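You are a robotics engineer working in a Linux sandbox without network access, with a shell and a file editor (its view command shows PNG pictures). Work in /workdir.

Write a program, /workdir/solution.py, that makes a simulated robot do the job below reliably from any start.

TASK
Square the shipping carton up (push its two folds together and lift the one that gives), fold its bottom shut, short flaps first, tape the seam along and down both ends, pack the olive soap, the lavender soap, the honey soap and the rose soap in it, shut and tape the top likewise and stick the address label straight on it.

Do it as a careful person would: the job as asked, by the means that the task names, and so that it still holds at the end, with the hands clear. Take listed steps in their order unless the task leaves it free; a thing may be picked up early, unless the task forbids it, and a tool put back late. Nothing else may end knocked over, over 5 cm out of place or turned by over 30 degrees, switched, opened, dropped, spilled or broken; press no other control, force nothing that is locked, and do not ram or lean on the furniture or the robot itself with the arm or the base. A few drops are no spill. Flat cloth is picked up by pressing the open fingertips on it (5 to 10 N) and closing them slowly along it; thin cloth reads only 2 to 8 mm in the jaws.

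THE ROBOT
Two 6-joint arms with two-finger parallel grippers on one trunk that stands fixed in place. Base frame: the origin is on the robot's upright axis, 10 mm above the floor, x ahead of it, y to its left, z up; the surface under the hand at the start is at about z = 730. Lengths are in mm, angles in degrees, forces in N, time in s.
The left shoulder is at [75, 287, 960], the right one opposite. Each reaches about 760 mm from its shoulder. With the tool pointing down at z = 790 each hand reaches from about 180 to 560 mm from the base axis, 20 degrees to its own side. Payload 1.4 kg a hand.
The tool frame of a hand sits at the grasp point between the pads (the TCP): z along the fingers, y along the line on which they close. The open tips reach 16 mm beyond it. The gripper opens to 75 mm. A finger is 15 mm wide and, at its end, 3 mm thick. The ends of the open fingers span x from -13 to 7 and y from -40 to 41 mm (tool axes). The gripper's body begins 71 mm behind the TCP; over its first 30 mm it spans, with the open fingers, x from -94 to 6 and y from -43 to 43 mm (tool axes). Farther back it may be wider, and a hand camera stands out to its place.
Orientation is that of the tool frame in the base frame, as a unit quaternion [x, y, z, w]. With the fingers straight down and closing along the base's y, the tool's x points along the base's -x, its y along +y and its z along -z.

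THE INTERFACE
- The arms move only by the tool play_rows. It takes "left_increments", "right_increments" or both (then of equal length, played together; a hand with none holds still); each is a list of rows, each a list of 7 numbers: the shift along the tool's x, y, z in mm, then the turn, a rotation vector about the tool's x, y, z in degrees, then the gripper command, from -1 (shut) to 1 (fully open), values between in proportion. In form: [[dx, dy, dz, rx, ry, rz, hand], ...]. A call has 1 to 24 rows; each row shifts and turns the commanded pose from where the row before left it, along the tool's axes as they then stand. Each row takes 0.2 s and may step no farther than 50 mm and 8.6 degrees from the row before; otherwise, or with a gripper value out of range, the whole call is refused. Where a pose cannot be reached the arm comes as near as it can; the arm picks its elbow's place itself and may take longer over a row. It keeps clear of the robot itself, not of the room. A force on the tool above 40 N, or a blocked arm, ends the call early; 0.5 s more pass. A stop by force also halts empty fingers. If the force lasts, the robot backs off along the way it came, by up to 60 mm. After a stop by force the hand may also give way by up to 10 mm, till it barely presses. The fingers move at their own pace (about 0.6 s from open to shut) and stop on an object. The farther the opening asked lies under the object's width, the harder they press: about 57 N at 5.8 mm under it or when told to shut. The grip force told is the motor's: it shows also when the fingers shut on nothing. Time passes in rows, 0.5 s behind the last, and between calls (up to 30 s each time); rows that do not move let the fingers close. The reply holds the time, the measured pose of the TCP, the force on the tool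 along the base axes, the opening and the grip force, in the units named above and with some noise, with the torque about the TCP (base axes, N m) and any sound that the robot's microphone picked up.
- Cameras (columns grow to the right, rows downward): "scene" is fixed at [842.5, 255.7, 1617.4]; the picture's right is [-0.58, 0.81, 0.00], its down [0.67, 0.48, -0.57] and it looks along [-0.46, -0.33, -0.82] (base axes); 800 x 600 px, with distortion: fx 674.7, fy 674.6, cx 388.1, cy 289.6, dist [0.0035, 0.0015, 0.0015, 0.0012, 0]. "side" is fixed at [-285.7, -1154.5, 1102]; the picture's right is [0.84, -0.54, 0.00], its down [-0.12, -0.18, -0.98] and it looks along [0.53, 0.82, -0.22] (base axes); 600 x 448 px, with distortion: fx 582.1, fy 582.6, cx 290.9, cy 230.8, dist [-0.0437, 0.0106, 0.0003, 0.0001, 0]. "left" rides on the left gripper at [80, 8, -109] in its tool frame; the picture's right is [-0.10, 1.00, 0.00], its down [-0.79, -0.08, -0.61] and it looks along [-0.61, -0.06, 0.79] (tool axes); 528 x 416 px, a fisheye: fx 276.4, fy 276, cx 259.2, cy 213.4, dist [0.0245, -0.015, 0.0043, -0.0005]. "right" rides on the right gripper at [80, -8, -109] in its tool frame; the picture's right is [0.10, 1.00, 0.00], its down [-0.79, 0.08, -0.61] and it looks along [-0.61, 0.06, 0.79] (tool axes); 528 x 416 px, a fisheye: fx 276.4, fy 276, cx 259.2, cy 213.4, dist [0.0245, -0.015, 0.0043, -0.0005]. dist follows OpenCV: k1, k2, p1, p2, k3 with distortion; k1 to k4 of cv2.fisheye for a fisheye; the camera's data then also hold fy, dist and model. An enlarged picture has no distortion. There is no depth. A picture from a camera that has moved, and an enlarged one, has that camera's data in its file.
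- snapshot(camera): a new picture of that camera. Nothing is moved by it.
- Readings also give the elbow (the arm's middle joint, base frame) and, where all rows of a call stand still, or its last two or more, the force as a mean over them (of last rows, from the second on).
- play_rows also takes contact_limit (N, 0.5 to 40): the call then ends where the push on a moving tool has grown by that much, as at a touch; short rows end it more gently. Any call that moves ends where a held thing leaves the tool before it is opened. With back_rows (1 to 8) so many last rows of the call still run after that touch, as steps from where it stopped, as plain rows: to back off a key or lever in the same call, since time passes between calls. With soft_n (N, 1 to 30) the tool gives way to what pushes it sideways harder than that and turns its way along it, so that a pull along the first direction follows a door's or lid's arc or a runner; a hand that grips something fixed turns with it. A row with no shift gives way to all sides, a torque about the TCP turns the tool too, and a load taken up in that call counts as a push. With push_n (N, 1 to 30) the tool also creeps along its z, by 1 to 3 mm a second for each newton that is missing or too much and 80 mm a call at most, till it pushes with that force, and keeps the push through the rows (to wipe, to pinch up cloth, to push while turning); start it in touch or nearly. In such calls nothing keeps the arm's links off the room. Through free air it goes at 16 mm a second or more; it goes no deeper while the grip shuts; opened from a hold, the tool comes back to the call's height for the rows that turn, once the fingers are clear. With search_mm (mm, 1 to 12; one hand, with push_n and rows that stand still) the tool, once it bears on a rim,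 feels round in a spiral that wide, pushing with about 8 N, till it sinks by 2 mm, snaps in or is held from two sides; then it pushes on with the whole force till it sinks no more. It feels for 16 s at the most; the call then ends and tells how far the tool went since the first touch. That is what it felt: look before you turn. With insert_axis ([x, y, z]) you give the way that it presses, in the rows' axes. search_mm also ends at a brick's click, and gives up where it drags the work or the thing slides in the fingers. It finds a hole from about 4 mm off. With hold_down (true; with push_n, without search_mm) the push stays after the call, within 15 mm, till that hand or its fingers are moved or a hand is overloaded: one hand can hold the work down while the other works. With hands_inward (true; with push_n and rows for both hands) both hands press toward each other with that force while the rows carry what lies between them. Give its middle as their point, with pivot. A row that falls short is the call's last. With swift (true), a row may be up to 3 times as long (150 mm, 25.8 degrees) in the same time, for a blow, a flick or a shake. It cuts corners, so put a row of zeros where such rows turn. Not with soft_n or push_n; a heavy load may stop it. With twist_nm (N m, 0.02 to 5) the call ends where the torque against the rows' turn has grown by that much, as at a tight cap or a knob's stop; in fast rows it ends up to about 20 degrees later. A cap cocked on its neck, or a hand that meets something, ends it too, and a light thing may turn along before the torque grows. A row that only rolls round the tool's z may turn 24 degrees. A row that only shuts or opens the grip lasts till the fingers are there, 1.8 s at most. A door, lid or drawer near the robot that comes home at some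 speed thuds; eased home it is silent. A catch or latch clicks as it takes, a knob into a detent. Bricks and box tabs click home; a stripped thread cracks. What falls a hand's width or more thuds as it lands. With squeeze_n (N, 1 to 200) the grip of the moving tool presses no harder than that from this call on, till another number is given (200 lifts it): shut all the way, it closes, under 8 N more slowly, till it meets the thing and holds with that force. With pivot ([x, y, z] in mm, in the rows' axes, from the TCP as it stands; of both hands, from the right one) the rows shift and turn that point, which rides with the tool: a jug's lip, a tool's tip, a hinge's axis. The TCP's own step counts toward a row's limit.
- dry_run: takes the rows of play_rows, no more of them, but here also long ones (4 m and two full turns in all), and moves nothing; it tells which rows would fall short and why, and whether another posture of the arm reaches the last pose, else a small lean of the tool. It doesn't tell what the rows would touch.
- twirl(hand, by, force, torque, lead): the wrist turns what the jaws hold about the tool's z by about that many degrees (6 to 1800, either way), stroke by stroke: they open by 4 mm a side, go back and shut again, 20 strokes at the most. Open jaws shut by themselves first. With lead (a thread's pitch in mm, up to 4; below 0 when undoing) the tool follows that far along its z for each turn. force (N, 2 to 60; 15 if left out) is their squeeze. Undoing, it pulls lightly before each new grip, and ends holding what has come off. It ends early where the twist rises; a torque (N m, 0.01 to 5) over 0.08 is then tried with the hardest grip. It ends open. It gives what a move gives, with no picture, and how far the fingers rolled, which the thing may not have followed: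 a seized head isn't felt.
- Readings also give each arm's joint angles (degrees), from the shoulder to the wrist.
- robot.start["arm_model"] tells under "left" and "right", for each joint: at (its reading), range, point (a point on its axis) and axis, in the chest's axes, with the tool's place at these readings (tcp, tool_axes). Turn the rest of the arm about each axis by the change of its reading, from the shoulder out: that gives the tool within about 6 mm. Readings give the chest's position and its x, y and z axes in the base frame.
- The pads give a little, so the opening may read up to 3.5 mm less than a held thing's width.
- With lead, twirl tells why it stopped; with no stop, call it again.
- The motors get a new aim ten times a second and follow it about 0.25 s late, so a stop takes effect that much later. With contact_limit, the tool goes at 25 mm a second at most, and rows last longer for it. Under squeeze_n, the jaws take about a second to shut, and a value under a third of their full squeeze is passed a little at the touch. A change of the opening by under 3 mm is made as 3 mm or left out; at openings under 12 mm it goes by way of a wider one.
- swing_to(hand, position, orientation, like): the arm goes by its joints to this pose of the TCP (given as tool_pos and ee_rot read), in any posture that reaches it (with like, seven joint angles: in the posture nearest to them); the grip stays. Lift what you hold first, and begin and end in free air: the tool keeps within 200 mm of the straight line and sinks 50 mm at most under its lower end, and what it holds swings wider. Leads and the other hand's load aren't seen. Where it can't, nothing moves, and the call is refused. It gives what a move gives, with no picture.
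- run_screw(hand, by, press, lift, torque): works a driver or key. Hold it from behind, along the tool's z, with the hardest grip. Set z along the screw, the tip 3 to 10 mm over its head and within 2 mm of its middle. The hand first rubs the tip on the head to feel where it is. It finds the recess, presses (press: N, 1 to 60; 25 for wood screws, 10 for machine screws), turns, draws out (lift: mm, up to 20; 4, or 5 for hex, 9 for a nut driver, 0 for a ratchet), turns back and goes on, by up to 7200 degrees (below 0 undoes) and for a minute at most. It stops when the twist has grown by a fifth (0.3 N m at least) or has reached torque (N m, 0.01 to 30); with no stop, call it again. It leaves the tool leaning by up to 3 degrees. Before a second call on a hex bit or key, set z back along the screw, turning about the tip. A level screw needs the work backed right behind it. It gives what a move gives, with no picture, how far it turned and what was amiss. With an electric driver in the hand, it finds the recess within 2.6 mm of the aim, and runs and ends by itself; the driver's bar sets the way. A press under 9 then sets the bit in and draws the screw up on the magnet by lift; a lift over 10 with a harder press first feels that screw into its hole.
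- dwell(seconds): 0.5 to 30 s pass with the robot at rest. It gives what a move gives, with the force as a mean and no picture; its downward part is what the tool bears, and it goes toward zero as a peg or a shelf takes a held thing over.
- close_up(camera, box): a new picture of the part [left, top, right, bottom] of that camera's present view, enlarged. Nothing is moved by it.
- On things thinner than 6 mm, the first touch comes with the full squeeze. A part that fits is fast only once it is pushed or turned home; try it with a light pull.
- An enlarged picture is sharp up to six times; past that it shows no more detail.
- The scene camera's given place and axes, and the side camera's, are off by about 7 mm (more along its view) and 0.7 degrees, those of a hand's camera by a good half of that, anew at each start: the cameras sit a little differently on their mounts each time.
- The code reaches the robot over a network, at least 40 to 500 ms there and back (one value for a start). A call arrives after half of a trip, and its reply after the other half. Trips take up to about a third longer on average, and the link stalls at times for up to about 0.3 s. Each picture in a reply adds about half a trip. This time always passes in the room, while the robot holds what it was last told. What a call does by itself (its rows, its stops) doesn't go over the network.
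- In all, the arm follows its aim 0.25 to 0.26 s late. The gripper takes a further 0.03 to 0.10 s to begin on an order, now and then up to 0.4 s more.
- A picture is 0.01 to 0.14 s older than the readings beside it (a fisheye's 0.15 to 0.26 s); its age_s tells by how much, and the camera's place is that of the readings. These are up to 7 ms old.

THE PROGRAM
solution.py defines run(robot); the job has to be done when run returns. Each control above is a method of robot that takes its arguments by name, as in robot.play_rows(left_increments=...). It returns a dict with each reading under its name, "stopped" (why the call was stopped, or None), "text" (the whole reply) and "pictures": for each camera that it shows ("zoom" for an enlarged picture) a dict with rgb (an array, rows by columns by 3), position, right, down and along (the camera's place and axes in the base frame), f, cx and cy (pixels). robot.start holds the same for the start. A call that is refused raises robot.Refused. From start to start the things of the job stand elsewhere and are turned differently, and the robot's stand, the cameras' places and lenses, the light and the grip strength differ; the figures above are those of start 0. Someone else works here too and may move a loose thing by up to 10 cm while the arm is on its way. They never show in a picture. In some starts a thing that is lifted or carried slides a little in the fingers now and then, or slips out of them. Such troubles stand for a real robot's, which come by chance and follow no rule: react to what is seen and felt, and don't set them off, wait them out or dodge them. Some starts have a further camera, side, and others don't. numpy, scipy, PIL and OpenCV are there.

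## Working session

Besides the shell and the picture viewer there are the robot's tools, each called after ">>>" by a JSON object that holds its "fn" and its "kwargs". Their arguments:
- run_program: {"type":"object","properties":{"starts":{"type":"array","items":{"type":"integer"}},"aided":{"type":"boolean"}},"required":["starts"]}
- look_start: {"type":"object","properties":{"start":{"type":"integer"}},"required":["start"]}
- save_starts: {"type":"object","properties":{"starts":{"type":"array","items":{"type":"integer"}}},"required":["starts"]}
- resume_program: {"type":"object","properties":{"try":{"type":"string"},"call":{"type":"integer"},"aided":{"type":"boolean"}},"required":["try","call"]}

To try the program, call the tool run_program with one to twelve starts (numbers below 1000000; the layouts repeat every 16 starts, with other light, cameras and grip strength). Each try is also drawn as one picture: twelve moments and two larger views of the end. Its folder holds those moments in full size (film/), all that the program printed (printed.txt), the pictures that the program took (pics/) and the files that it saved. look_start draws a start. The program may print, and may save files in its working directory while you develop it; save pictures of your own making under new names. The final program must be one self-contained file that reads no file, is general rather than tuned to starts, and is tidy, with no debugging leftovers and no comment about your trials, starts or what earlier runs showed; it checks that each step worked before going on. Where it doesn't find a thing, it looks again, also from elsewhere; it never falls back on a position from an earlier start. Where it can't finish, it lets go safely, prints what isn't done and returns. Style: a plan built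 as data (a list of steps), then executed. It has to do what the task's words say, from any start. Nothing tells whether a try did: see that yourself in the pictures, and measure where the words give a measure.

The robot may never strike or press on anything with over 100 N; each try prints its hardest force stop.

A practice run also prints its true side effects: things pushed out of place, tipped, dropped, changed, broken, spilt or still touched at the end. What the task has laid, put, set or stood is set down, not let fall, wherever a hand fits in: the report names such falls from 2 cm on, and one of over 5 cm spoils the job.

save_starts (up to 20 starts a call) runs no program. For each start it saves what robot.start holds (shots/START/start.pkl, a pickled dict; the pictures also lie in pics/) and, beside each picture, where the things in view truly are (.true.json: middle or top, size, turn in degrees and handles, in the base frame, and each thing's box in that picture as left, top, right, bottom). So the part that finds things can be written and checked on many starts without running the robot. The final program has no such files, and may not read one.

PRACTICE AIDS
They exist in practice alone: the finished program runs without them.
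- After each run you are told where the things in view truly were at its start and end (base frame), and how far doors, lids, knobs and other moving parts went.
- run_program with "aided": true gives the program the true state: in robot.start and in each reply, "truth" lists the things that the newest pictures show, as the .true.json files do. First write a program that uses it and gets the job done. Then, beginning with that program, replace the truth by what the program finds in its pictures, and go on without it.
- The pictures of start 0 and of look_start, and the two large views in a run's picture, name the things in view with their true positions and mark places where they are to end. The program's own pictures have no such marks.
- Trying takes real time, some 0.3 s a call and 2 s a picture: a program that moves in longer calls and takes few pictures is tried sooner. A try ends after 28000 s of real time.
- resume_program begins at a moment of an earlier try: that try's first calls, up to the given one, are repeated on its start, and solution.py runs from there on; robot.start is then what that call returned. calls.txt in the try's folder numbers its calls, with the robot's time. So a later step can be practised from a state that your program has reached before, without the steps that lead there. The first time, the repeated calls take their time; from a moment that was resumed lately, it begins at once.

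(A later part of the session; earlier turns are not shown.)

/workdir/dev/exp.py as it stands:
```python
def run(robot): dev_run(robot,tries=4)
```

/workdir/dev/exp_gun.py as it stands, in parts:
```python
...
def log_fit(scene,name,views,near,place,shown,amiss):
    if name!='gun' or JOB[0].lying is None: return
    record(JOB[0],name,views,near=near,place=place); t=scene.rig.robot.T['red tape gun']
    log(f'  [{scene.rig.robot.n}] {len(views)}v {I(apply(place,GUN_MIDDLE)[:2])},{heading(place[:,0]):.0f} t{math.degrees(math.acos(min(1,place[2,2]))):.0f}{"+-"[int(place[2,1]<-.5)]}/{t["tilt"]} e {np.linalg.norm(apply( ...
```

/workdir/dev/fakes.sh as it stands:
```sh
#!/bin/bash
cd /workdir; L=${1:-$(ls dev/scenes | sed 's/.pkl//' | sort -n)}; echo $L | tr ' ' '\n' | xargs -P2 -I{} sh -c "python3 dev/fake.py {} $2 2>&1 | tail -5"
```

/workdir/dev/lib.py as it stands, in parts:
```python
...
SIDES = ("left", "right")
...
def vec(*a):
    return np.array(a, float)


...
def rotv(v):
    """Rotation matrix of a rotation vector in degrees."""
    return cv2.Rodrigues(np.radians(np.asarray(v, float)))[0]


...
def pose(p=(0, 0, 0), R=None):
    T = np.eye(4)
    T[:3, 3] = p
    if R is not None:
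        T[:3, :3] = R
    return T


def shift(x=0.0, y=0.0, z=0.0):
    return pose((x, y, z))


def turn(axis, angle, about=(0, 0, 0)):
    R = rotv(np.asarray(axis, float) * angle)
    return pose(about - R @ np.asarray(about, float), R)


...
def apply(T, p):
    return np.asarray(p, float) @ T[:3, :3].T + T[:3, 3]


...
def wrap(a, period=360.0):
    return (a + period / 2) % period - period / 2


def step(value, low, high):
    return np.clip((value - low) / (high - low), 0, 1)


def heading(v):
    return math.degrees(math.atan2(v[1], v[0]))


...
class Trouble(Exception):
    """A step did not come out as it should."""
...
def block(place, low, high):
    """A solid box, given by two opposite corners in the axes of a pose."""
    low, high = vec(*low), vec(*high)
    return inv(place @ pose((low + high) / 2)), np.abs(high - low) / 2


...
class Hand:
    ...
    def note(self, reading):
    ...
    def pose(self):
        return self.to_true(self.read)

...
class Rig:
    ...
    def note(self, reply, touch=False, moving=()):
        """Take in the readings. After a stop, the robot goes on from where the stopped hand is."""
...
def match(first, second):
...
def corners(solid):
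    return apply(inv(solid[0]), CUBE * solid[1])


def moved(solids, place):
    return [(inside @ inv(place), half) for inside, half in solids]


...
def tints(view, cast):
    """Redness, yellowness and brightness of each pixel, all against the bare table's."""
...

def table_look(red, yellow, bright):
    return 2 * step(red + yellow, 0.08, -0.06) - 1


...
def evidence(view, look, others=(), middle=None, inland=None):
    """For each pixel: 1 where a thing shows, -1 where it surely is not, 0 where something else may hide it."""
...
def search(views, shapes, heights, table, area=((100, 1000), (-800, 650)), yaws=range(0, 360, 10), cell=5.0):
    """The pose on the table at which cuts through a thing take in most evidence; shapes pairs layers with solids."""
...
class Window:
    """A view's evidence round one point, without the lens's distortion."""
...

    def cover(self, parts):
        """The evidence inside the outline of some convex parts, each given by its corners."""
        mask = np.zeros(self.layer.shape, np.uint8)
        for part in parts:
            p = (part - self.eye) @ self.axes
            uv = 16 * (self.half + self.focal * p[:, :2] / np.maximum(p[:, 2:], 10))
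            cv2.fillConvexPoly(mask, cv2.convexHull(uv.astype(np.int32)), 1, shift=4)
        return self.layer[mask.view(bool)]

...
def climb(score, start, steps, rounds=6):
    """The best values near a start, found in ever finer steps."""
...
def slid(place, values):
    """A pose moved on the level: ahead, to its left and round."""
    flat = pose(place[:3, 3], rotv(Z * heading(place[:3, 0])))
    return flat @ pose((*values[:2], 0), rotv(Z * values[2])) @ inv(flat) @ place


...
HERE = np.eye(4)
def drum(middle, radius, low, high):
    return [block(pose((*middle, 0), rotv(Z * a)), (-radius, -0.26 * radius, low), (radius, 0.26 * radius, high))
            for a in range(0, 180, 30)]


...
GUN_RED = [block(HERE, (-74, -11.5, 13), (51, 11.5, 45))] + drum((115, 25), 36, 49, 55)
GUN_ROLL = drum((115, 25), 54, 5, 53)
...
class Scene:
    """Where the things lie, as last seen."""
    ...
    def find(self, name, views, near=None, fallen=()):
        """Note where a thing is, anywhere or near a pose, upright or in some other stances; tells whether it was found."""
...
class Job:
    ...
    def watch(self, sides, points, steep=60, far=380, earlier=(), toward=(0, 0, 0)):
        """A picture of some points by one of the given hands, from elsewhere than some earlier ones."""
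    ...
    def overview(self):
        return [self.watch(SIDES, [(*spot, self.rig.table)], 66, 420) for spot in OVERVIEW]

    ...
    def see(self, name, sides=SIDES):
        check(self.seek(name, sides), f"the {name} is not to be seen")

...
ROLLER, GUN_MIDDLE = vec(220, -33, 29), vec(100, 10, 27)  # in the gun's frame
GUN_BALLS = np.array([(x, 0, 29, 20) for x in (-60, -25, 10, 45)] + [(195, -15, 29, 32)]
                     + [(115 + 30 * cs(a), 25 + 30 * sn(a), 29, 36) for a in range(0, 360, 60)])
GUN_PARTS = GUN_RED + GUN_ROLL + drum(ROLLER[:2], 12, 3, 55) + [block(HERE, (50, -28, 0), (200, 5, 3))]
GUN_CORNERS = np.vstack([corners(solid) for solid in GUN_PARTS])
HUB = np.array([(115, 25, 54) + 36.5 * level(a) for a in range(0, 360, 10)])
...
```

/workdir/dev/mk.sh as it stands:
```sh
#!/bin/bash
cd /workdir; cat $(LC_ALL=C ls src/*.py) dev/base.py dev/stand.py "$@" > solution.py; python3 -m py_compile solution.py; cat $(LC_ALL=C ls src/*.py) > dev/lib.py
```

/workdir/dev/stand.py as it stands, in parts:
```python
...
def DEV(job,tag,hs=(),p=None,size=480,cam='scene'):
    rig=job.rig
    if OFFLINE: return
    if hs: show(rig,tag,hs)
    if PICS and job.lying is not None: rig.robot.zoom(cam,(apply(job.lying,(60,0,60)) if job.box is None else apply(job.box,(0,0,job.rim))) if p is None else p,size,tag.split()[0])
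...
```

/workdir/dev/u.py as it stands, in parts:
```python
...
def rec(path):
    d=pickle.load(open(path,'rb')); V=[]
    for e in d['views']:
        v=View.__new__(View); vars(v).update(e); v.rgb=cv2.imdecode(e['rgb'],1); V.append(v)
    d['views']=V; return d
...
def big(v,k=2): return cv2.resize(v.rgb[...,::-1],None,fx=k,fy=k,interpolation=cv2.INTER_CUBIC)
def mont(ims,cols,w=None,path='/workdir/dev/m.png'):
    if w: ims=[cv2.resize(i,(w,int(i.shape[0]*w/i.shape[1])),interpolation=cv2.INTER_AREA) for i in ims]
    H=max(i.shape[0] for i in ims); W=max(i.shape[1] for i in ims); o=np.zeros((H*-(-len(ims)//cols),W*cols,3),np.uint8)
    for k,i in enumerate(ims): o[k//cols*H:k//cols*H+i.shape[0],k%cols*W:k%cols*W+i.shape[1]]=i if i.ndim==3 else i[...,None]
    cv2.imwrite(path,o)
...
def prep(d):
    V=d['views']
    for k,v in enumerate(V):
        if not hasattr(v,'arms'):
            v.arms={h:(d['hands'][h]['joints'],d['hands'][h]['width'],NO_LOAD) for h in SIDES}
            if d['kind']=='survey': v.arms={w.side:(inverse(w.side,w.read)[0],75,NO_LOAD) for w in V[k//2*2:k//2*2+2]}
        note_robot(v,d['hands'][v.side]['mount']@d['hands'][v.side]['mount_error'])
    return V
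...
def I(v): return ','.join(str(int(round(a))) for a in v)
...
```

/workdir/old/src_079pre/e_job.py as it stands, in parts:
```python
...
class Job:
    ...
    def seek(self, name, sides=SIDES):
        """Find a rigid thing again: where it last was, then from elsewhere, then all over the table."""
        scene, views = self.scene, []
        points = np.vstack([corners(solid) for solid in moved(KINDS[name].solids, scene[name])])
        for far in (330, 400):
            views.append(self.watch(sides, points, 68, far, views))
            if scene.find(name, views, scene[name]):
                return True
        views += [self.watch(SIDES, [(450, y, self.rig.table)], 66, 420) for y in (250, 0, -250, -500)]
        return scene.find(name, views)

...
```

View /workdir/dev/m.png

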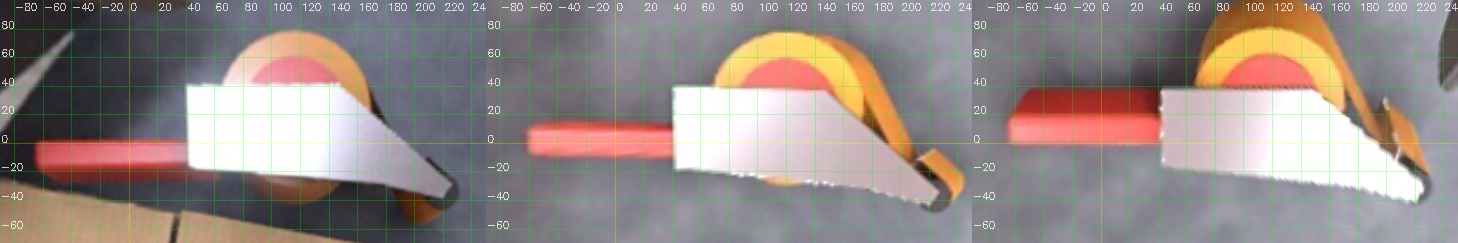

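```bash
cd /workdir && python3 - <<'E'
import sys,re,ast; sys.path.insert(0,'dev'); from ed import *
def old(f,name):
    s=open('old/src_079pre/'+f).read(); body=ast.parse(s).body
    for part in name.split('.'): n=[n for n in body if getattr(n,'name',0)==part][0]; body=n.body
    return '\n'.join(s.split('\n')[n.lineno-1:n.end_lineno])
import shutil; shutil.copy('old/src_079pre/dd_things.py','src/dd_things.py')
fn('src/e_job.py','Job.seek',old('e_job.py','Job.seek').replace('''        views += [self.watch(SIDES, [(450, y, self.rig.table)], 66, 420) for y in (250, 0, -250, -500)]
        return scene.find(name, views)''','''        return scene.find(name, views + self.overview())'''))
sub('src/d_see.py','''    def cover(self, parts):
        """The evidence inside the outline of some convex parts, each given by its corners."""
        mask = np.zeros(self.layer.shape, np.uint8)
        for part in parts:
''','''    def cover(self, parts, screens=()):
        """The evidence inside the outline of some convex parts, each given by its corners.

        Screens are flat, and hide the parts from that side from which their corners run clockwise."""
        mask = np.zeros(self.layer.shape, np.uint8)
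        for k, part in enumerate([*parts, *(screen for screen in screens if np.linalg.det(screen[:3] - self.eye) > 0)]):
''')
sub('src/d_see.py','cv2.convexHull(uv.astype(np.int32)), 1, shift=4)','cv2.convexHull(uv.astype(np.int32)), int(k < len(parts)), shift=4)')
fn('src/d_see.py','support','')
sub('src/g_gun.py','''GUN_PARTS = GUN_RED + GUN_ROLL + drum(ROLLER[:2], 12, 3, 55) + [block(HERE, (50, -28, 0), (200, 5, 3))]
''','''GUN_PARTS = [*GUN_RED, *GUN_ROLL, *drum(ROLLER[:2], 12, 3, 55), block(HERE, (40, -20, 0), (150, 40, 3)),
             block(HERE, (150, -35, 0), (205, 0, 3))]
GUN_PLATE = np.array([(40, 40, 0), (146, 39, 0), (226, -36, 0), (40, -18, 0)], float)
GUN_WEB = block(pose((160, 55, 0), rotv(Z * -56)), (0, -1, 5), (104, 1, 53))
GUN_LOOKS = [(red_look, GUN_RED + drum((115, 25), 36, 4, 8)), (orange_look, GUN_ROLL + [GUN_WEB])]
GUN_STANCES = [HERE, shift(0, 0, 21) @ turn(Y, -4) @ turn(X, 180) @ shift(0, 0, -29),  # on its plate, its hub or either edge
               shift(0, 0, 37) @ turn(Y, -21) @ turn(X, -90), shift(0, 0, 20) @ turn(Y, -6.6) @ turn(X, 90)]
''')
sub('src/d_see.py','''def table_look(''','''def orange_look(red, yellow, bright):
    warm = step(red + yellow, 0.2, 0.5)
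    return warm * step(red - yellow, 0.28, 0.08) - (1 - warm) * step(bright, 0.65, 0.35)


def table_look(''')
fn('src/g_gun.py','see_gun','''def fallen_gun(scene, views, middle):
    """The pose of the gun near a point, however it lies, and the shares of its outline that speak for and against it."""
    layers = [scene.layers("gun", views, look, middle) for look, _ in GUN_LOOKS]
    windows = [(Window(view, layer, middle, 300), np.array([corners(solid) for solid in solids]))
               for own, (_, solids) in zip(layers, GUN_LOOKS) for view, layer in zip(views, own)]

    def inside(gun):
        return np.concatenate([[0]] + [window.cover(apply(gun, parts), [apply(gun, GUN_PLATE)]) for window, parts in windows])

    def likeness(gun):
        return inside(gun).sum()

    guns = []
    for stance in GUN_STANCES:
        stance = pose(-apply(stance, GUN_MIDDLE) * (1, 1, 0)) @ stance
        shapes = [([np.maximum(layer, -0.2) for layer in own], moved(solids, stance)) for own, (_, solids) in zip(layers, GUN_LOOKS)]
        starts = [search(views, shapes, (30, 50), scene.rig.table, np.add.outer(middle[:2], (-200, 200)), yaws)
                  for yaws in np.arange(0, 360, 10).reshape(12, -1)]
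        start = max(starts, key=lambda T: likeness(T @ stance))
        guns.append(slid(start, climb(lambda values: likeness(slid(start, values) @ stance), (0, 0, 0), (10, 10, 8))) @ stance)
    gun = max(guns, key=likeness)
    return gun, np.maximum(inside(gun), 0).mean(), np.mean(inside(gun) < -0.5)


def see_gun(job):
    """Find the gun. After a mishap it may have fallen, and lie anywhere and in any way."""
    scene = job.scene
    if not job.attempt:
        job.see("gun", ["right"])
        return scene["gun"]
    for _ in range(4):
        middle, points, views = apply(scene["gun"], GUN_MIDDLE), apply(scene["gun"], GUN_BALLS[:, :3]), []
        for _ in range(2):
            views.append(job.watch(SIDES, points, 68, 350, views))
        gun, shown, amiss = fallen_gun(scene, views, middle)
        log_fit(scene, "gun", views, scene["gun"], gun, shown, amiss)
        if shown < 0.15 or amiss > shown / 2:
            views += job.overview()
            red = [np.maximum(layer, 0) for layer in scene.layers("gun", views, red_look)]
            gun = search(views, [(red, GUN_RED)], (35, 51), job.rig.table, ((100, 1000), (-950, 400)))
        scene.note("gun", gun)
        if shown > 0.25 and amiss < shown / 4 and np.linalg.norm(apply(gun, GUN_MIDDLE) - middle) < 90:
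            return gun
    raise Trouble("the tape gun is not to be made out")
''')
E
dev/mk.sh dev/exp_gun.py; cd dev; cat > t34.py <<'E'
from u import *
import lib
def scene_of(d):
    rig=types.SimpleNamespace(table=d['table'],things=dict(d['things'])); s=Scene(rig); vars(s).update(d['state']['scene']); return s
L=[('073_start86',(308,335)),('073_start89',(262,)),('073_start95',(277,305)),('078_start99',(353,)),('079_start96',(90,108,111,114,136,139)),('079_start99',(104,107,110,128,131,134,163)),('079_start101',(103,115,118,225,231)),('079_start102',(101,107,125,141,156,244)),('079_start104',(100,103,106,109,122,140)),('079_start110',(207,219,240))]
for run,ns in L[int(sys.argv[1])::2]:
  for n in ns:
    f=glob.glob(f'/workdir/runs/{run}/rec_{n:04d}*')
    if not f: continue
    d=rec(f[0]); V=prep(d); s=scene_of(d); t=d['allT']['red tape gun']
    for v in V: v.tints=tints(v,s.casts[v.side])
    t0=time.time()
    if d['near'] is None: P=search(V,[([np.maximum(l,0) for l in s.layers('gun',V,red_look)],GUN_RED)],(35,51),d['table'],((100,1000),(-950,400))); q=(0,0)
    else: P,*q=fallen_gun(s,V,apply(d['near'],GUN_MIDDLE))
    print(run[9:],n,len(V),'t',round(np.degrees(np.arccos(P[2,2]))),t['tilt'],'e',round(np.linalg.norm(apply(P,(-16,0,29))-t['handles'][0])),round(wrap(heading(P[:3,0])-t['yaw'])),'q',I(vec(*q)*100),round(time.time()-t0),end=' | ')
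  print()
E
python3 t34.py 0 > /tmp/a & python3 t34.py 1; wait; cat /tmp/a
```

```text
89 262 2 t 176 0 e 14 22 q 25,2 5 | 
99 353 2 t 90 90 e 55 -18 q 35,12 5 | 
99 104 2 t 176 176 e 3 0 q 32,6 5 | 99 107 1 t 90 176 e 14 -19 q 36,35 4 | 99 110 2 t 90 176 e 17 -18 q 35,48 5 | 99 128 8 t 0 176 e 15 -17 q 0,0 1 | 99 131 1 t 90 176 e 361 113 q 6,4 4 | 99 134 2 t 90 176 e 17 -20 q 36,39 5 | 99 163 1 t 90 176 e 358 118 q 8,4 4 | 
102 101 1 t 0 176 e 259 -162 q 25,8 4 | 102 107 2 t 0 176 e 14 -21 q 29,38 5 | 102 125 8 t 0 176 e 152 146 q 0,0 1 | 102 141 1 t 90 90 e 15 1 q 71,2 4 | 102 156 1 t 90 90 e 10 -5 q 72,3 4 | 102 244 1 t 176 0 e 23 30 q 64,5 4 | 
110 219 2 t 90 91 e 1208 -96 q 17,0 5 | 110 240 1 t 90 91 e 1240 69 q 19,0 4 | 
86 308 2 t 90 90 e 144 57 q 7,1 5 | 86 335 2 t 176 90 e 204 105 q 13,1 5 | 
95 277 2 t 176 176 e 7 -1 q 19,13 5 | 95 305 2 t 176 176 e 6 -1 q 17,8 5 | 
96 90 2 t 90 176 e 19 163 q 12,0 5 | 96 108 8 t 0 176 e 128 148 q 0,0 1 | 96 111 1 t 176 176 e 15 179 q 13,1 4 | 96 114 1 t 176 176 e 16 -179 q 12,1 4 | 96 136 2 t 176 176 e 3 -180 q 8,1 5 | 96 139 1 t 176 176 e 6 176 q 14,2 4 | 
101 103 1 t 176 5 e 18 24 q 47,3 4 | 101 115 1 t 176 0 e 14 21 q 54,13 4 | 101 118 1 t 176 0 e 17 20 q 52,11 4 | 101 225 1 t 90 103 e 103 0 q 35,2 4 | 101 231 1 t 90 103 e 90 -4 q 44,4 4 | 
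104 100 1 t 0 176 e 261 -171 q 28,24 4 | 104 103 2 t 0 176 e 258 -170 q 26,17 5 | 104 106 1 t 176 176 e 15 0 q 36,8 4 | 104 109 1 t 176 176 e 12 1 q 36,3 4 | 104 122 2 t 176 176 e 17 0 q 33,32 5 | 104 140 8 t 0 176 e 160 149 q 0,0 1 | 
```

```bash
cd /workdir && python3 - <<'E'
import sys; sys.path.insert(0,'dev'); from ed import *
sub('src/g_gun.py','[(40, 40, 0), (146, 39, 0), (226, -36, 0), (40, -18, 0)]','[(40, -18, 0), (226, -38, 0), (146, 40, 0), (40, 40, 0)]')
E
dev/mk.sh dev/exp_gun.py; cd dev; python3 t34.py 0 > /tmp/a & cd /workdir/dev; python3 t34.py 1; wait; cat /tmp/a
```

```text
89 262 2 t 0 0 e 17 4 q 27,1 5 | 
99 353 2 t 90 90 e 24 8 q 38,3 5 | 
99 104 2 t 176 176 e 1 -1 q 49,1 5 | 99 107 1 t 176 176 e 5 1 q 72,4 4 | 99 110 2 t 176 176 e 3 0 q 71,6 5 | 99 128 8 t 0 176 e 15 -17 q 0,0 1 | 99 131 1 t 176 176 e 2 0 q 67,8 4 | 99 134 2 t 176 176 e 2 0 q 70,6 5 | 99 163 1 t 176 176 e 5 0 q 65,6 4 | 
102 101 1 t 176 176 e 23 10 q 35,5 4 | 102 107 2 t 176 176 e 9 0 q 62,7 5 | 102 125 8 t 0 176 e 152 146 q 0,0 1 | 102 141 1 t 90 90 e 16 1 q 71,2 4 | 102 156 1 t 90 90 e 10 0 q 72,3 4 | 102 244 1 t 0 0 e 11 0 q 64,1 4 | 
110 219 2 t 0 91 e 1184 90 q 18,0 5 | 110 240 1 t 0 91 e 1187 92 q 17,0 4 | 
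86 308 2 t 90 90 e 80 28 q 9,1 5 | 86 335 2 t 0 90 e 197 81 q 12,1 5 | 
95 277 2 t 176 176 e 4 -1 q 44,6 5 | 95 305 2 t 176 176 e 3 0 q 42,4 5 | 
96 90 2 t 176 176 e 7 1 q 45,6 5 | 96 108 8 t 0 176 e 128 148 q 0,0 1 | 96 111 1 t 176 176 e 4 178 q 23,3 4 | 96 114 1 t 176 176 e 3 176 q 22,3 4 | 96 136 2 t 176 176 e 3 1 q 56,10 5 | 96 139 1 t 0 176 e 19 -176 q 14,1 4 | 
101 103 1 t 0 5 e 12 -2 q 49,1 4 | 101 115 1 t 0 0 e 9 0 q 60,3 4 | 101 118 1 t 0 0 e 12 0 q 59,3 4 | 101 225 1 t 90 103 e 84 -19 q 36,2 4 | 101 231 1 t 90 103 e 89 -5 q 37,9 4 | 
104 100 1 t 176 176 e 15 1 q 67,7 4 | 104 103 2 t 176 176 e 17 1 q 58,7 5 | 104 106 1 t 176 176 e 15 0 q 68,7 4 | 104 109 1 t 176 176 e 12 1 q 64,3 4 | 104 122 2 t 176 176 e 16 0 q 60,9 5 | 104 140 8 t 0 176 e 160 149 q 0,0 1 | 
```

```bash
cd /workdir && python3 - <<'E'
import sys; sys.path.insert(0,'dev'); from ed import *
sub('src/g_gun.py','''    windows = [(Window(view''','''    layers[0] = [np.maximum(layer, evidence(view, red_look)) for view, layer in zip(views, layers[0])]  # nothing else is so red
    windows = [(Window(view''')
E
dev/mk.sh dev/exp_gun.py; cd dev; python3 t34.py 0 | cut -c1-330; cat > t36.py <<'E'
from u import *
ims=[]
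for run,n in (('073_start86',335),('079_start96',139)):
    d=rec(glob.glob(f'/workdir/runs/{run}/rec_{n:04d}*')[0]); V=prep(d); rig=types.SimpleNamespace(table=d['table'],things=dict(d['things'])); s=Scene(rig); vars(s).update(d['state']['scene']); v=V[-1]; v.tints=tints(v,s.casts[v.side])
    print(I(apply(d['near'],GUN_MIDDLE)),d['allT']['red tape gun']['centre'],d['state']['shear'])
    ims+=[big(v,1),(127+127*s.layers('gun',[v],orange_look,apply(d['near'],GUN_MIDDLE))[0]).astype(np.uint8)]
mont(ims,4,330)
E
python3 t36.py
```

```text
86 308 2 t 0 90 e 571 -101 q 11,0 5 | 86 335 2 t 0 90 e 197 81 q 12,1 5 | 
95 277 2 t 176 176 e 4 -1 q 45,6 5 | 95 305 2 t 176 176 e 4 -1 q 45,4 5 | 
96 90 2 t 176 176 e 7 1 q 45,6 5 | 96 108 8 t 0 176 e 128 148 q 0,0 1 | 96 111 1 t 176 176 e 4 178 q 23,3 4 | 96 114 1 t 176 176 e 2 178 q 22,3 4 | 96 136 2 t 176 176 e 3 1 q 58,10 5 | 96 139 1 t 176 176 e 16 -180 q 28,2 4 | 
101 103 1 t 0 5 e 12 -2 q 52,1 4 | 101 115 1 t 0 0 e 9 0 q 60,3 4 | 101 118 1 t 0 0 e 12 0 q 59,3 4 | 101 225 1 t 90 103 e 101 -1 q 33,2 4 | 101 231 1 t 90 103 e 73 -7 q 50,3 4 | 
104 100 1 t 176 176 e 15 1 q 67,7 4 | 104 103 2 t 176 176 e 17 1 q 58,7 5 | 104 106 1 t 176 176 e 15 0 q 68,7 4 | 104 109 1 t 176 176 e 12 1 q 64,3 4 | 104 122 2 t 176 176 e 16 0 q 60,9 5 | 104 140 8 t 0 176 e 160 149 q 0,0 1 | 
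647,-138,764 [740.0, -433.0, 786.0] 87.5625
300,-387,771 [283.0, -377.0, 766.0] 2
```

View /workdir/dev/m.png

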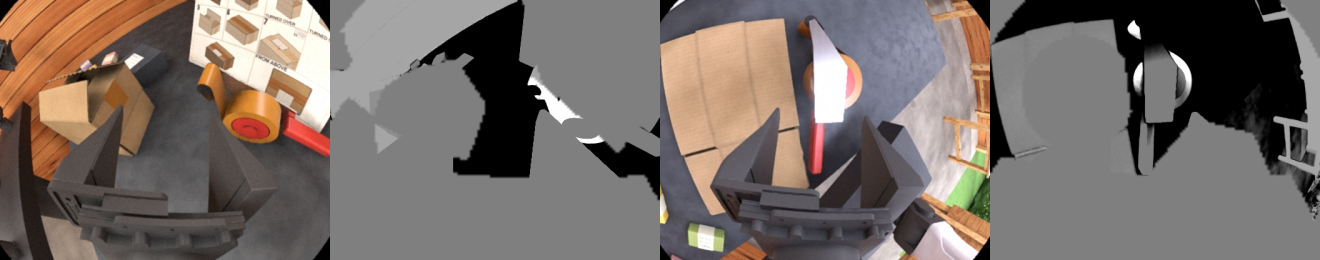

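```bash
cd /workdir/dev; cat > t36.py <<'E'
from u import *
import lib
d=rec(glob.glob(f'/workdir/runs/079_start96/rec_0139*')[0]); V=prep(d); rig=types.SimpleNamespace(table=d['table'],things=dict(d['things'])); s=Scene(rig); vars(s).update(d['state']['scene']); v=V[-1]; v.tints=tints(v,s.casts[v.side])
G=rec(glob.glob(f'/workdir/runs/079_start96/rec_0136*')[0])['place']; m=apply(G,GUN_MIDDLE); print(I(m),heading(G[:,0]))
so=lib.search
def se(*a): T=so(*a); print(I([*T[:2,3],heading(T[:,0])]),end=' '); return T
lib.search=se; P,*q=fallen_gun(s,V,m); print(q)
for T in (G,P):
  for look,sol in GUN_LOOKS:
    l=s.layers('gun',V,look,m)[0]; c=Window(v,l,m,300).cover(apply(T,[corners(x) for x in sol]),[apply(T,GUN_PLATE)]); print(len(c),round(c[c>0].sum()),round(c[c<0].sum()))
E
python3 t36.py
```

```text
300,-387,771 -47.00000000000001
285,-447,20 295,-447,50 295,-447,60 185,-197,110 140,-227,140 130,-247,150 300,-407,-160 295,-407,-140 285,-407,-120 280,-412,-70 320,-352,-40 335,-342,-30 275,-412,0 270,-422,30 270,-432,60 205,-192,110 170,-202,130 140,-227,150 310,-437,-170 310,-422,-130 310,-417,-100 280,-422,-70 300,-397,-50 315,-352,-30 305,-272,0 295,-227,30 260,-212,80 205,-202,110 190,-207,120 150,-242,150 100,-272,180 310,-422,-130 310,-417,-120 280,-412,-70 305,-352,-40 315,-342,-30 285,-252,10 290,-452,50 230,-202,80 190,-202,110 165,-217,130 150,-242,150 305,-452,-170 310,-432,-130 310,-427,-120 290,-417,-70 280,-372,-60 310,-342,-30 [np.float64(0.2752856818002962), np.float64(0.022780222624902924)]
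1599 1272 -118
1480 490 -502
2300 1051 -88
1562 0 0
```

```bash
cd /workdir && python3 - <<'E'
import sys; sys.path.insert(0,'dev'); from ed import *
sub('src/g_gun.py','''        start = max(starts, key=lambda T: likeness(T @ stance))
        guns.append(slid(start, climb(lambda values: likeness(slid(start, values) @ stance), (0, 0, 0), (10, 10, 8))) @ stance)
''','''        for start in sorted(starts, key=lambda T: -likeness(T @ stance))[:3]:
            guns.append(slid(start, climb(lambda v: likeness(slid(start, v) @ stance), (0, 0, 0), (10, 10, 8), 5)) @ stance)
''')
E
dev/mk.sh dev/exp.py; cd dev; (python3 t34.py 0 > /tmp/a & python3 t34.py 1 >/tmp/b; wait; cat /tmp/a /tmp/b | tr '|' '\n' | awk '$3!=8 && $8>20' | tr '\n' '|'); cd ..
sed -n 1,99p src/h_turn.py
```

```text
86 308 2 t 0 90 e 570 -101 q 11,0 6 | 86 335 2 t 0 90 e 201 84 q 12,1 6 | 101 225 1 t 90 103 e 85 -20 q 49,2 4 | 101 231 1 t 90 103 e 74 -7 q 51,4 4 |102 101 1 t 176 176 e 24 10 q 35,4 4 |110 219 2 t 90 91 e 1193 85 q 18,0 6 | 110 240 1 t 0 91 e 1189 91 q 18,0 5 |

# ---------------------------------------------------------------- turning the carton over

END_TIPS = {side: pose(114 * out) @ fingertips(out, 8) for side, out in zip(SIDES, (-X, X))}
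AXLE = vec(0, -50, 108)  # held here between two fingertips, the carton swings round by its own weight
ROLL = np.array([shift(0, y, 108 * cs(a) + 129 * sn(a) + clear) @ turn(X, -a) @ pose(-AXLE) for a, y, clear in
                 ((0, -50, 0), (25, -58, 5), (50, -68, 14), (63, -31, 8), (76, 5, 5), (90, 40, 2))])
ROLL_STOPS = np.array([pose(apply(T, AXLE), rotv(X * a)) for T, a in zip(ROLL, (22, 0, -22, -22, -22, -22))])
ROLLED = shift(0, 17, 0)
ROLL_ROOM = carried(ROLL, BOX_BODY[::2]).reshape(-1, 3)


def clasp_ways(rig, boxes, stops, without=()):
    """Ways for two fingertips that take the carton by its ends and lead the line between them through some poses."""
    rooms = [Room(rig.table, rig.solids("carton", *without) + [block(box, (-98, -79, 0), (98, 79, 171))])
             for box in (boxes[0], *boxes, boxes[-1])]
    paths = {}
    for side, out in zip(SIDES, (-X, X)):
        ways = np.array([stops[0] @ pose(24 * out), *stops, stops[-1] @ pose(24 * out)]) @ END_TIPS[side][:, None]
        keep = inverse(side, ways)[1].min(1) > 1
        marks = np.min([room.ease(side, ways[keep, k:k + 1]) for k, room in enumerate(rooms)], axis=0)
        check(marks.max(initial=0) > 6, f"no clear way leads the {side} hand to the carton's end")
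        tips = END_TIPS[side][keep]
        paths[side] = ways[keep][(np.where(marks > 6, marks, -99) - 15 * tips[:, :3, 2] @ out - 40 * slipping(tips, out)).argmax()]
    return paths


def clasp(job, boxes, stops):
    rig, paths = job.rig, clasp_ways(job.rig, boxes, stops)
    along = np.array([stops[0], *stops, stops[-1]])[:, :3, 0]
    job.approach(paths, 0)
    for part, force, speed in ((1, 0, 40), (1, 9, 20), (slice(2, -1), 9, 60), (-2, 0, 40), (-1, 0, 80)):
        pushes = {side: (s * force * along[part], TIP) for side, s in zip(SIDES, (1, -1))}
        poses = {side: path[part].copy() for side, path in paths.items()}
        for side in SIDES:
            poses[side][..., :3, 3] += pushes[side][0] / 3
        rig.move(poses, speed=speed, spin=30, push=pushes)
        if speed == 60: DEV(job, 'clasp', SIDES, stops[-1][:3, 3], 550)


def shove_way(box, target, rim=RIM_BOTTOM_UP):
    boxes = np.array([blend(box, target, s) for s in (0, 0.5, 1)])
    return boxes, boxes @ pose({RIM_BOTTOM_UP: AXLE, RIM_SIDE: (0, 20, 110), RIM_UPRIGHT: (0, 0, 60)}[rim])


def rehearse_turn(job, box, without=()):
    check(distance(apply(box, ROLL_ROOM), job.rig.solids("carton", *without)).min() > 10, "there is no room to roll the carton")
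    clasp_ways(job.rig, box @ ROLL, box @ ROLL_STOPS, without)
    stand_way(job, box @ ROLLED, BOX_HALF, without)


def shove_box(job, site, rehearse):
    """Slide the carton to a site, unless a rehearsal goes through where it stands."""
    for _ in range(3):
        with suppress(Trouble):
            return rehearse()
        clasp(job, *shove_way(job.box, site, job.rim))
        job.box = site
        job.see_carton()
    raise Trouble("the carton does not follow the hands")


def see_stance(job):
    """Tell by the tape on its end which way up the carton is."""
    job.see_carton()
    for side, out in (("right", 1), ("left", -1))[::1 - 2 * (job.attempt % 2)]:
        with suppress(Trouble):
            points = apply(job.box, [(114 * out, y, z) for y in (-50, 50) for z in (25, 145)])
            view = job.watch([side], points, 35, 300, toward=out * job.box[:3, 0])
            shares = {rim: taped_share([view], job.box @ bottom @ end_face(90 - 90 * out), DOWN_END) for rim, bottom in
                      ((RIM_BOTTOM_UP, shift(0, 0, 171)), (RIM_SIDE, shift(0, 85, 79) @ turn(X, -90)), (RIM_UPRIGHT, turn(X, 180)))}
            record(job, 'stance', [view])
            if max(shares.values()) > 0.6:
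                job.rim = max(shares, key=lambda rim: (shares[rim], rim == job.rim))
                return job.note_box(flaps=[90 * (job.rim == RIM_BOTTOM_UP)] * 4)
    raise Trouble("it is not to be seen which way up the carton is")


def roll_box(job):
    """Roll the carton onto its side, its opening toward the robot."""
    if job.rim != RIM_BOTTOM_UP:
        return
    shove_box(job, job.sites["turn"], lambda: rehearse_turn(job, job.box))
    clasp(job, job.box @ ROLL, job.box @ ROLL_STOPS)
    job.box, job.rim, job.shear = job.box @ ROLLED, RIM_SIDE, 90
    see_stance(job)
    check(job.rim != RIM_BOTTOM_UP, "the carton has not rolled")


def right_box(job):
    """Stand the carton on its shut bottom."""
    if job.rim == RIM_SIDE:
        site = job.sites["turn"] @ ROLLED
        with suppress(Trouble):
            shove_box(job, site, lambda: check(vec(*apart(job.box, site)) @ (1, 2) < 40 / (1 + job.attempt), "it lies amiss"))
        job.box, job.rim = lift_flap(job, job.box, BOX_HALF), RIM_UPRIGHT
        see_stance(job)
    check(job.rim == RIM_UPRIGHT, "the carton has not come upright")
```

```bash
cd /workdir && cat > dev/strip.py <<'E'
"""builds the clean program from src/ -> argv[1] (default /tmp/clean.py); reports leftovers and unused names"""
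import ast,glob,re,sys,collections
s=''.join(open(f).read() for f in sorted(glob.glob('/workdir/src/*.py')))
DEVS=re.compile(r'^(DEV\w*|show|log|log_\w+|record)$')
def dev(n):
    if isinstance(n,ast.Expr) and isinstance(n.value,ast.Call) and isinstance(n.value.func,ast.Name): return bool(DEVS.match(n.value.func.id))
    return isinstance(n,ast.If) and not n.orelse and all(map(dev,n.body))
L=s.split('\n'); drop=set(); tree=ast.parse(s)
for n in ast.walk(tree):
    if isinstance(n,ast.stmt) and dev(n): drop|=set(range(n.lineno-1,n.end_lineno))
def keepers(n):
    for c in ast.iter_child_nodes(n):
        if isinstance(c,ast.stmt):
            if dev(c): continue
            assert c.lineno-1 not in drop,('shared line',L[c.lineno-1])
        keepers(c)
keepers(tree)
s='\n'.join(l for k,l in enumerate(L) if k not in drop)
open(sys.argv[1] if sys.argv[1:] else '/tmp/clean.py','w').write(s); tree=ast.parse(s)
import builtins
loads=collections.Counter(n.id for n in ast.walk(tree) if isinstance(n,ast.Name) and isinstance(n.ctx,ast.Load))
attrs=collections.Counter(n.attr for n in ast.walk(tree) if isinstance(n,ast.Attribute) and isinstance(n.ctx,ast.Load))
defs={n.id for n in ast.walk(tree) if isinstance(n,ast.Name) and isinstance(n.ctx,ast.Store)}|{n.name for n in ast.walk(tree) if isinstance(n,(ast.FunctionDef,ast.ClassDef,ast.ExceptHandler))}|{n.arg for n in ast.walk(tree) if isinstance(n,ast.arg)}|{(a.asname or a.name) for n in ast.walk(tree) if isinstance(n,(ast.Import,ast.ImportFrom)) for a in n.names}
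print('undefined',[n for n in loads if n not in defs and not hasattr(builtins,n)])
print('unused',sorted(n for n in defs if n and not loads[n] and not attrs[n] and not n.startswith('_') and n!='run'),'attrs',sorted({n.attr for n in ast.walk(tree) if isinstance(n,ast.Attribute) and isinstance(n.ctx,ast.Store) and not attrs[n.attr]}))
for f in ast.walk(tree):
    if isinstance(f,ast.FunctionDef):
        ld={n.id for n in ast.walk(f) if isinstance(n,ast.Name) and isinstance(n.ctx,ast.Load)}|{n.target.id for n in ast.walk(f) if isinstance(n,ast.AugAssign) and isinstance(n.target,ast.Name)}
        u={n.id for n in ast.walk(f) if isinstance(n,ast.Name) and isinstance(n.ctx,ast.Store)}|{a.arg for a in f.args.args}
        if u-ld-{'_','self'}: print(' local',f.name,u-ld-{'_','self'})
print(len(s.split('\n')),'lines; long',[k+1 for k,l in enumerate(s.split('\n')) if len(l)>135])
E
python3 dev/strip.py; cp -r src old/src_080; dev/mk.sh dev/exp.py; (SHOW=FAIL dev/fakes.sh > /tmp/fakes.out 2>&1 &)
```

```text
undefined []
unused ['least_squares', 'on_level'] attrs ['moment']
 local table_look {'bright'}
 local look_round {'scene'}
2941 lines; long [1245, 1261, 1283, 1592, 1775, 2040, 2045, 2384, 2785]
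```

>>> {"fn": "run_program", "kwargs": {"starts": [112,114,115,116,117,119,121,123,124,125,126,127], "aided": true}}

```text
start 112: the program ran to its end; ended at 1251 s after 660 calls; force stops 0; side effects: none; picture: runs/080_start112/film.png
truly, at the start (base frame, mm): shipping carton middle [339.0, -184.0, 733.0], turned -44.0 degrees; olive soap middle [295.0, 46.0, 747.0], turned -157.0 degrees; shipping carton inside top [312.0, -213.0, 809.0], turned -44.0 degrees; lavender soap middle [471.0, 208.0, 747.0], turned -164.0 degrees; honey soap middle [444.0, 40.0, 747.0], turned -55.0 degrees; rose soap middle [320.0, 248.0, 747.0], turned 90.0 degrees; address label middle [560.0, 27.0, 806.0], turned -119.0 degrees; shipping carton left wall middle [314.0, -160.0, 739.0], turned to 2.0 degrees (shut 90.0, open 0.0); shipping carton left top flap middle [369.0, -102.0, 739.0], turned to 0.0 degrees (shut 90.0, open 0.0); shipping carton left bottom flap middle [258.0, -217.0, 739.0], turned to 0.0 degrees (shut 90.0, open 0.0); shipping carton front top flap middle [397.0, -124.0, 733.0], turned to 0.0 degrees (shut 90.0, open 0.0); shipping carton front bottom flap middle [281.0, -245.0, 733.0], turned to 0.0 degrees (shut 90.0, open 0.0); shipping carton back wall middle [447.0, -289.0, 742.0], turned to 178.0 degrees (shut 90.0, open 0.0); shipping carton back top flap middle [505.0, -228.0, 742.0], turned to 0.0 degrees (shut 90.0, open 0.0); shipping carton back bottom flap middle [389.0, -349.0, 742.0], turned to 0.0 degrees (shut 90.0, open 0.0); shipping carton right bottom flap middle [417.0, -370.0, 735.0], turned to -0.0 degrees (shut 90.0, open 0.0)
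truly, at the end (base frame, mm): shipping carton middle [489.0, -152.0, 778.0], turned -53.0 degrees; olive soap middle [474.0, -234.0, 755.0], turned -51.0 degrees; shipping carton inside top [427.0, -199.0, 739.0], turned -53.0 degrees; lavender soap middle [410.0, -149.0, 755.0], turned -51.0 degrees; honey soap middle [477.0, -238.0, 788.0], turned -53.0 degrees; rose soap middle [406.0, -154.0, 788.0], turned -50.0 degrees; address label middle [442.0, -160.0, 826.0], turned -143.0 degrees; shipping carton back top flap middle [401.0, -228.0, 824.0], turned to 90.2 degrees (shut 90.0, open 0.0); shipping carton back wall middle [370.0, -251.0, 778.0], turned to 92.6 degrees (shut 90.0, open 0.0); shipping carton right top flap middle [473.0, -261.0, 820.0], turned to 89.9 degrees (shut 90.0, open 0.0); shipping carton left top flap middle [386.0, -142.0, 820.0], turned to 89.9 degrees (shut 90.0, open 0.0); shipping carton front top flap middle [458.0, -176.0, 824.0], turned to 90.3 degrees (shut 90.0, open 0.0); shipping carton left wall middle [362.0, -113.0, 778.0], turned to 87.4 degrees (shut 90.0, open 0.0); shipping carton right wall middle [497.0, -291.0, 778.0], turned to 87.4 degrees (shut 90.0, open 0.0); shipping carton back bottom flap middle [401.0, -228.0, 733.0], turned to 90.0 degrees (shut 90.0, open 0.0); shipping carton right bottom flap middle [473.0, -261.0, 736.0], turned to 89.7 degrees (shut 90.0, open 0.0)
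truly, parts that move: shipping carton left wall turns from 90 (shut) to 0 (open) degrees: 2 at the start, 2 to 135 on the way, 87.4 at the end; shipping carton left top flap turns from 90 (shut) to 0 (open) degrees: 0 at the start, 0 to 101 on the way, 89.9 at the end; shipping carton left bottom flap turns from 90 (shut) to 0 (open) degrees: 0 at the start, 0 to 114.6 on the way, 89.7 at the end; shipping carton front top flap turns from 90 (shut) to 0 (open) degrees: 0 at the start, -1.1 to 90.3 on the way, 90.3 at the end; shipping carton front bottom flap turns from 90 (shut) to 0 (open) degrees: 0 at the start, -1.8 to 90.3 on the way, 90 at the end; shipping carton back wall turns from 90 (shut) to 0 (open) degrees: 178 at the start, 45 to 178 on the way, 92.6 at the end; shipping carton back top flap turns from 90 (shut) to 0 (open) degrees: 0 at the start, -2 to 90.3 on the way, 90.2 at the end; shipping carton back bottom flap turns from 90 (shut) to 0 (open) degrees: 0 at the start, -4 to 90.3 on the way, 90 at the end
Could not move the soaps out of the way: stopped in row 1 (left hand): the held thing left the tool; the commanded pose is now the measured one

start 114: the program ran to its end; ended at 1240 s after 621 calls; force stops 0; side effects: none; picture: runs/080_start114/film.png
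truly, at the start (base frame, mm): olive soap middle [378.0, 62.0, 762.0], turned 11.0 degrees; shipping carton inside top [456.0, -119.0, 824.0], turned -82.0 degrees; lavender soap middle [336.0, 229.0, 762.0], turned -124.0 degrees; honey soap middle [502.0, 80.0, 762.0], turned 4.0 degrees; rose soap middle [489.0, 169.0, 762.0], turned 10.0 degrees; address label middle [604.0, 130.0, 820.0], turned -82.0 degrees; shipping carton left bottom flap middle [411.0, -90.0, 753.0], turned to 0.0 degrees (shut 90.0, open 0.0); shipping carton front bottom flap middle [412.0, -125.0, 747.0], turned to 0.0 degrees (shut 90.0, open 0.0); shipping carton left wall middle [490.0, -78.0, 753.0], turned to 2.0 degrees (shut 90.0, open 0.0); shipping carton back bottom flap middle [434.0, -274.0, 756.0], turned to 0.0 degrees (shut 90.0, open 0.0); shipping carton right bottom flap middle [443.0, -308.0, 750.0], turned to -0.0 degrees (shut 90.0, open 0.0); shipping carton left top flap middle [569.0, -67.0, 753.0], turned to 0.0 degrees (shut 90.0, open 0.0); shipping carton back wall middle [517.0, -261.0, 756.0], turned to 178.0 degrees (shut 90.0, open 0.0); shipping carton front top flap middle [578.0, -101.0, 747.0], turned to 0.0 degrees (shut 90.0, open 0.0); label feeder middle [641.0, 136.0, 783.0], turned -82.0 degrees; shipping carton right wall middle [522.0, -296.0, 750.0], turned to 2.0 degrees (shut 90.0, open 0.0)
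truly, at the end (base frame, mm): shipping carton middle [537.0, -102.0, 793.0], turned -51.0 degrees; olive soap middle [524.0, -183.0, 769.0], turned 128.0 degrees; shipping carton inside top [478.0, -150.0, 753.0], turned -51.0 degrees; lavender soap middle [457.0, -102.0, 769.0], turned -49.0 degrees; honey soap middle [526.0, -186.0, 802.0], turned -56.0 degrees; rose soap middle [454.0, -100.0, 802.0], turned 132.0 degrees; address label middle [604.0, 130.0, 820.0], turned -82.0 degrees; shipping carton back top flap middle [445.0, -183.0, 861.0], turned to 52.7 degrees (shut 90.0, open 0.0); shipping carton back wall middle [421.0, -202.0, 793.0], turned to 92.0 degrees (shut 90.0, open 0.0); shipping carton right top flap middle [524.0, -210.0, 835.0], turned to 88.6 degrees (shut 90.0, open 0.0); shipping carton left top flap middle [434.0, -94.0, 835.0], turned to 88.5 degrees (shut 90.0, open 0.0); shipping carton front top flap middle [514.0, -120.0, 863.0], turned to 50.3 degrees (shut 90.0, open 0.0); shipping carton back bottom flap middle [451.0, -178.0, 747.0], turned to 90.0 degrees (shut 90.0, open 0.0); shipping carton right wall middle [549.0, -239.0, 793.0], turned to 88.0 degrees (shut 90.0, open 0.0); shipping carton left wall middle [409.0, -65.0, 793.0], turned to 88.0 degrees (shut 90.0, open 0.0); shipping carton right bottom flap middle [524.0, -210.0, 751.0], turned to 89.7 degrees (shut 90.0, open 0.0)
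truly, parts that move: shipping carton left bottom flap turns from 90 (shut) to 0 (open) degrees: 0 at the start, 0 to 119.1 on the way, 89.7 at the end; shipping carton front bottom flap turns from 90 (shut) to 0 (open) degrees: 0 at the start, -1.9 to 90.3 on the way, 90 at the end; shipping carton left wall turns from 90 (shut) to 0 (open) degrees: 2 at the start, 2 to 135 on the way, 88 at the end; shipping carton back bottom flap turns from 90 (shut) to 0 (open) degrees: 0 at the start, -2.6 to 90.3 on the way, 90 at the end; shipping carton right bottom flap turns from 90 (shut) to 0 (open) degrees: -0 at the start, -0 to 126.1 on the way, 89.7 at the end; shipping carton left top flap turns from 90 (shut) to 0 (open) degrees: 0 at the start, 0 to 101 on the way, 88.5 at the end; shipping carton back wall turns from 90 (shut) to 0 (open) degrees: 178 at the start, 45 to 178 on the way, 92 at the end; shipping carton front top flap turns from 90 (shut) to 0 (open) degrees: 0 at the start, -0.9 to 90.3 on the way, 50.3 at the end
Could not move the soaps out of the way: stopped in row 5 (left hand): the held thing left the tool; the commanded pose is now the measured one
Could not tape the bottom: stopped in row 7 (right hand): the held thing left the tool; the commanded pose is now the measured one
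Could not tape the top: the gun has been moved
Could not tape the top: no hand can move the tape gun
Could not tape the top: no hand can move the tape gun
Could not tape the top: no hand can move the tape gun

start 115: the program ran to its end; ended at 1473 s after 706 calls; force stops 0; side effects: none; picture: runs/080_start115/film.png
truly, at the start (base frame, mm): olive soap middle [543.0, 121.0, 752.0], turned 179.0 degrees; shipping carton inside top [476.0, -257.0, 814.0], turned -105.0 degrees; lavender soap middle [307.0, -134.0, 752.0], turned -113.0 degrees; honey soap middle [420.0, -49.0, 752.0], turned 175.0 degrees; rose soap middle [399.0, 103.0, 752.0], turned 24.0 degrees; address label middle [560.0, -14.0, 810.0], turned -110.0 degrees; shipping carton left bottom flap middle [446.0, -213.0, 743.0], turned to 0.0 degrees (shut 90.0, open 0.0); shipping carton front bottom flap middle [434.0, -245.0, 737.0], turned to 0.0 degrees (shut 90.0, open 0.0); shipping carton back bottom flap middle [395.0, -390.0, 746.0], turned to 0.0 degrees (shut 90.0, open 0.0); shipping carton left wall middle [524.0, -233.0, 743.0], turned to 2.0 degrees (shut 90.0, open 0.0); shipping carton right bottom flap middle [389.0, -425.0, 739.0], turned to -0.0 degrees (shut 90.0, open 0.0); shipping carton back wall middle [476.0, -412.0, 746.0], turned to 178.0 degrees (shut 90.0, open 0.0); label feeder middle [595.0, -27.0, 773.0], turned -110.0 degrees; shipping carton right wall middle [466.0, -446.0, 739.0], turned to 2.0 degrees (shut 90.0, open 0.0); shipping carton left top flap middle [601.0, -254.0, 743.0], turned to 0.0 degrees (shut 90.0, open 0.0); shipping carton front top flap middle [595.0, -289.0, 737.0], turned to 0.0 degrees (shut 90.0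, open 0.0)
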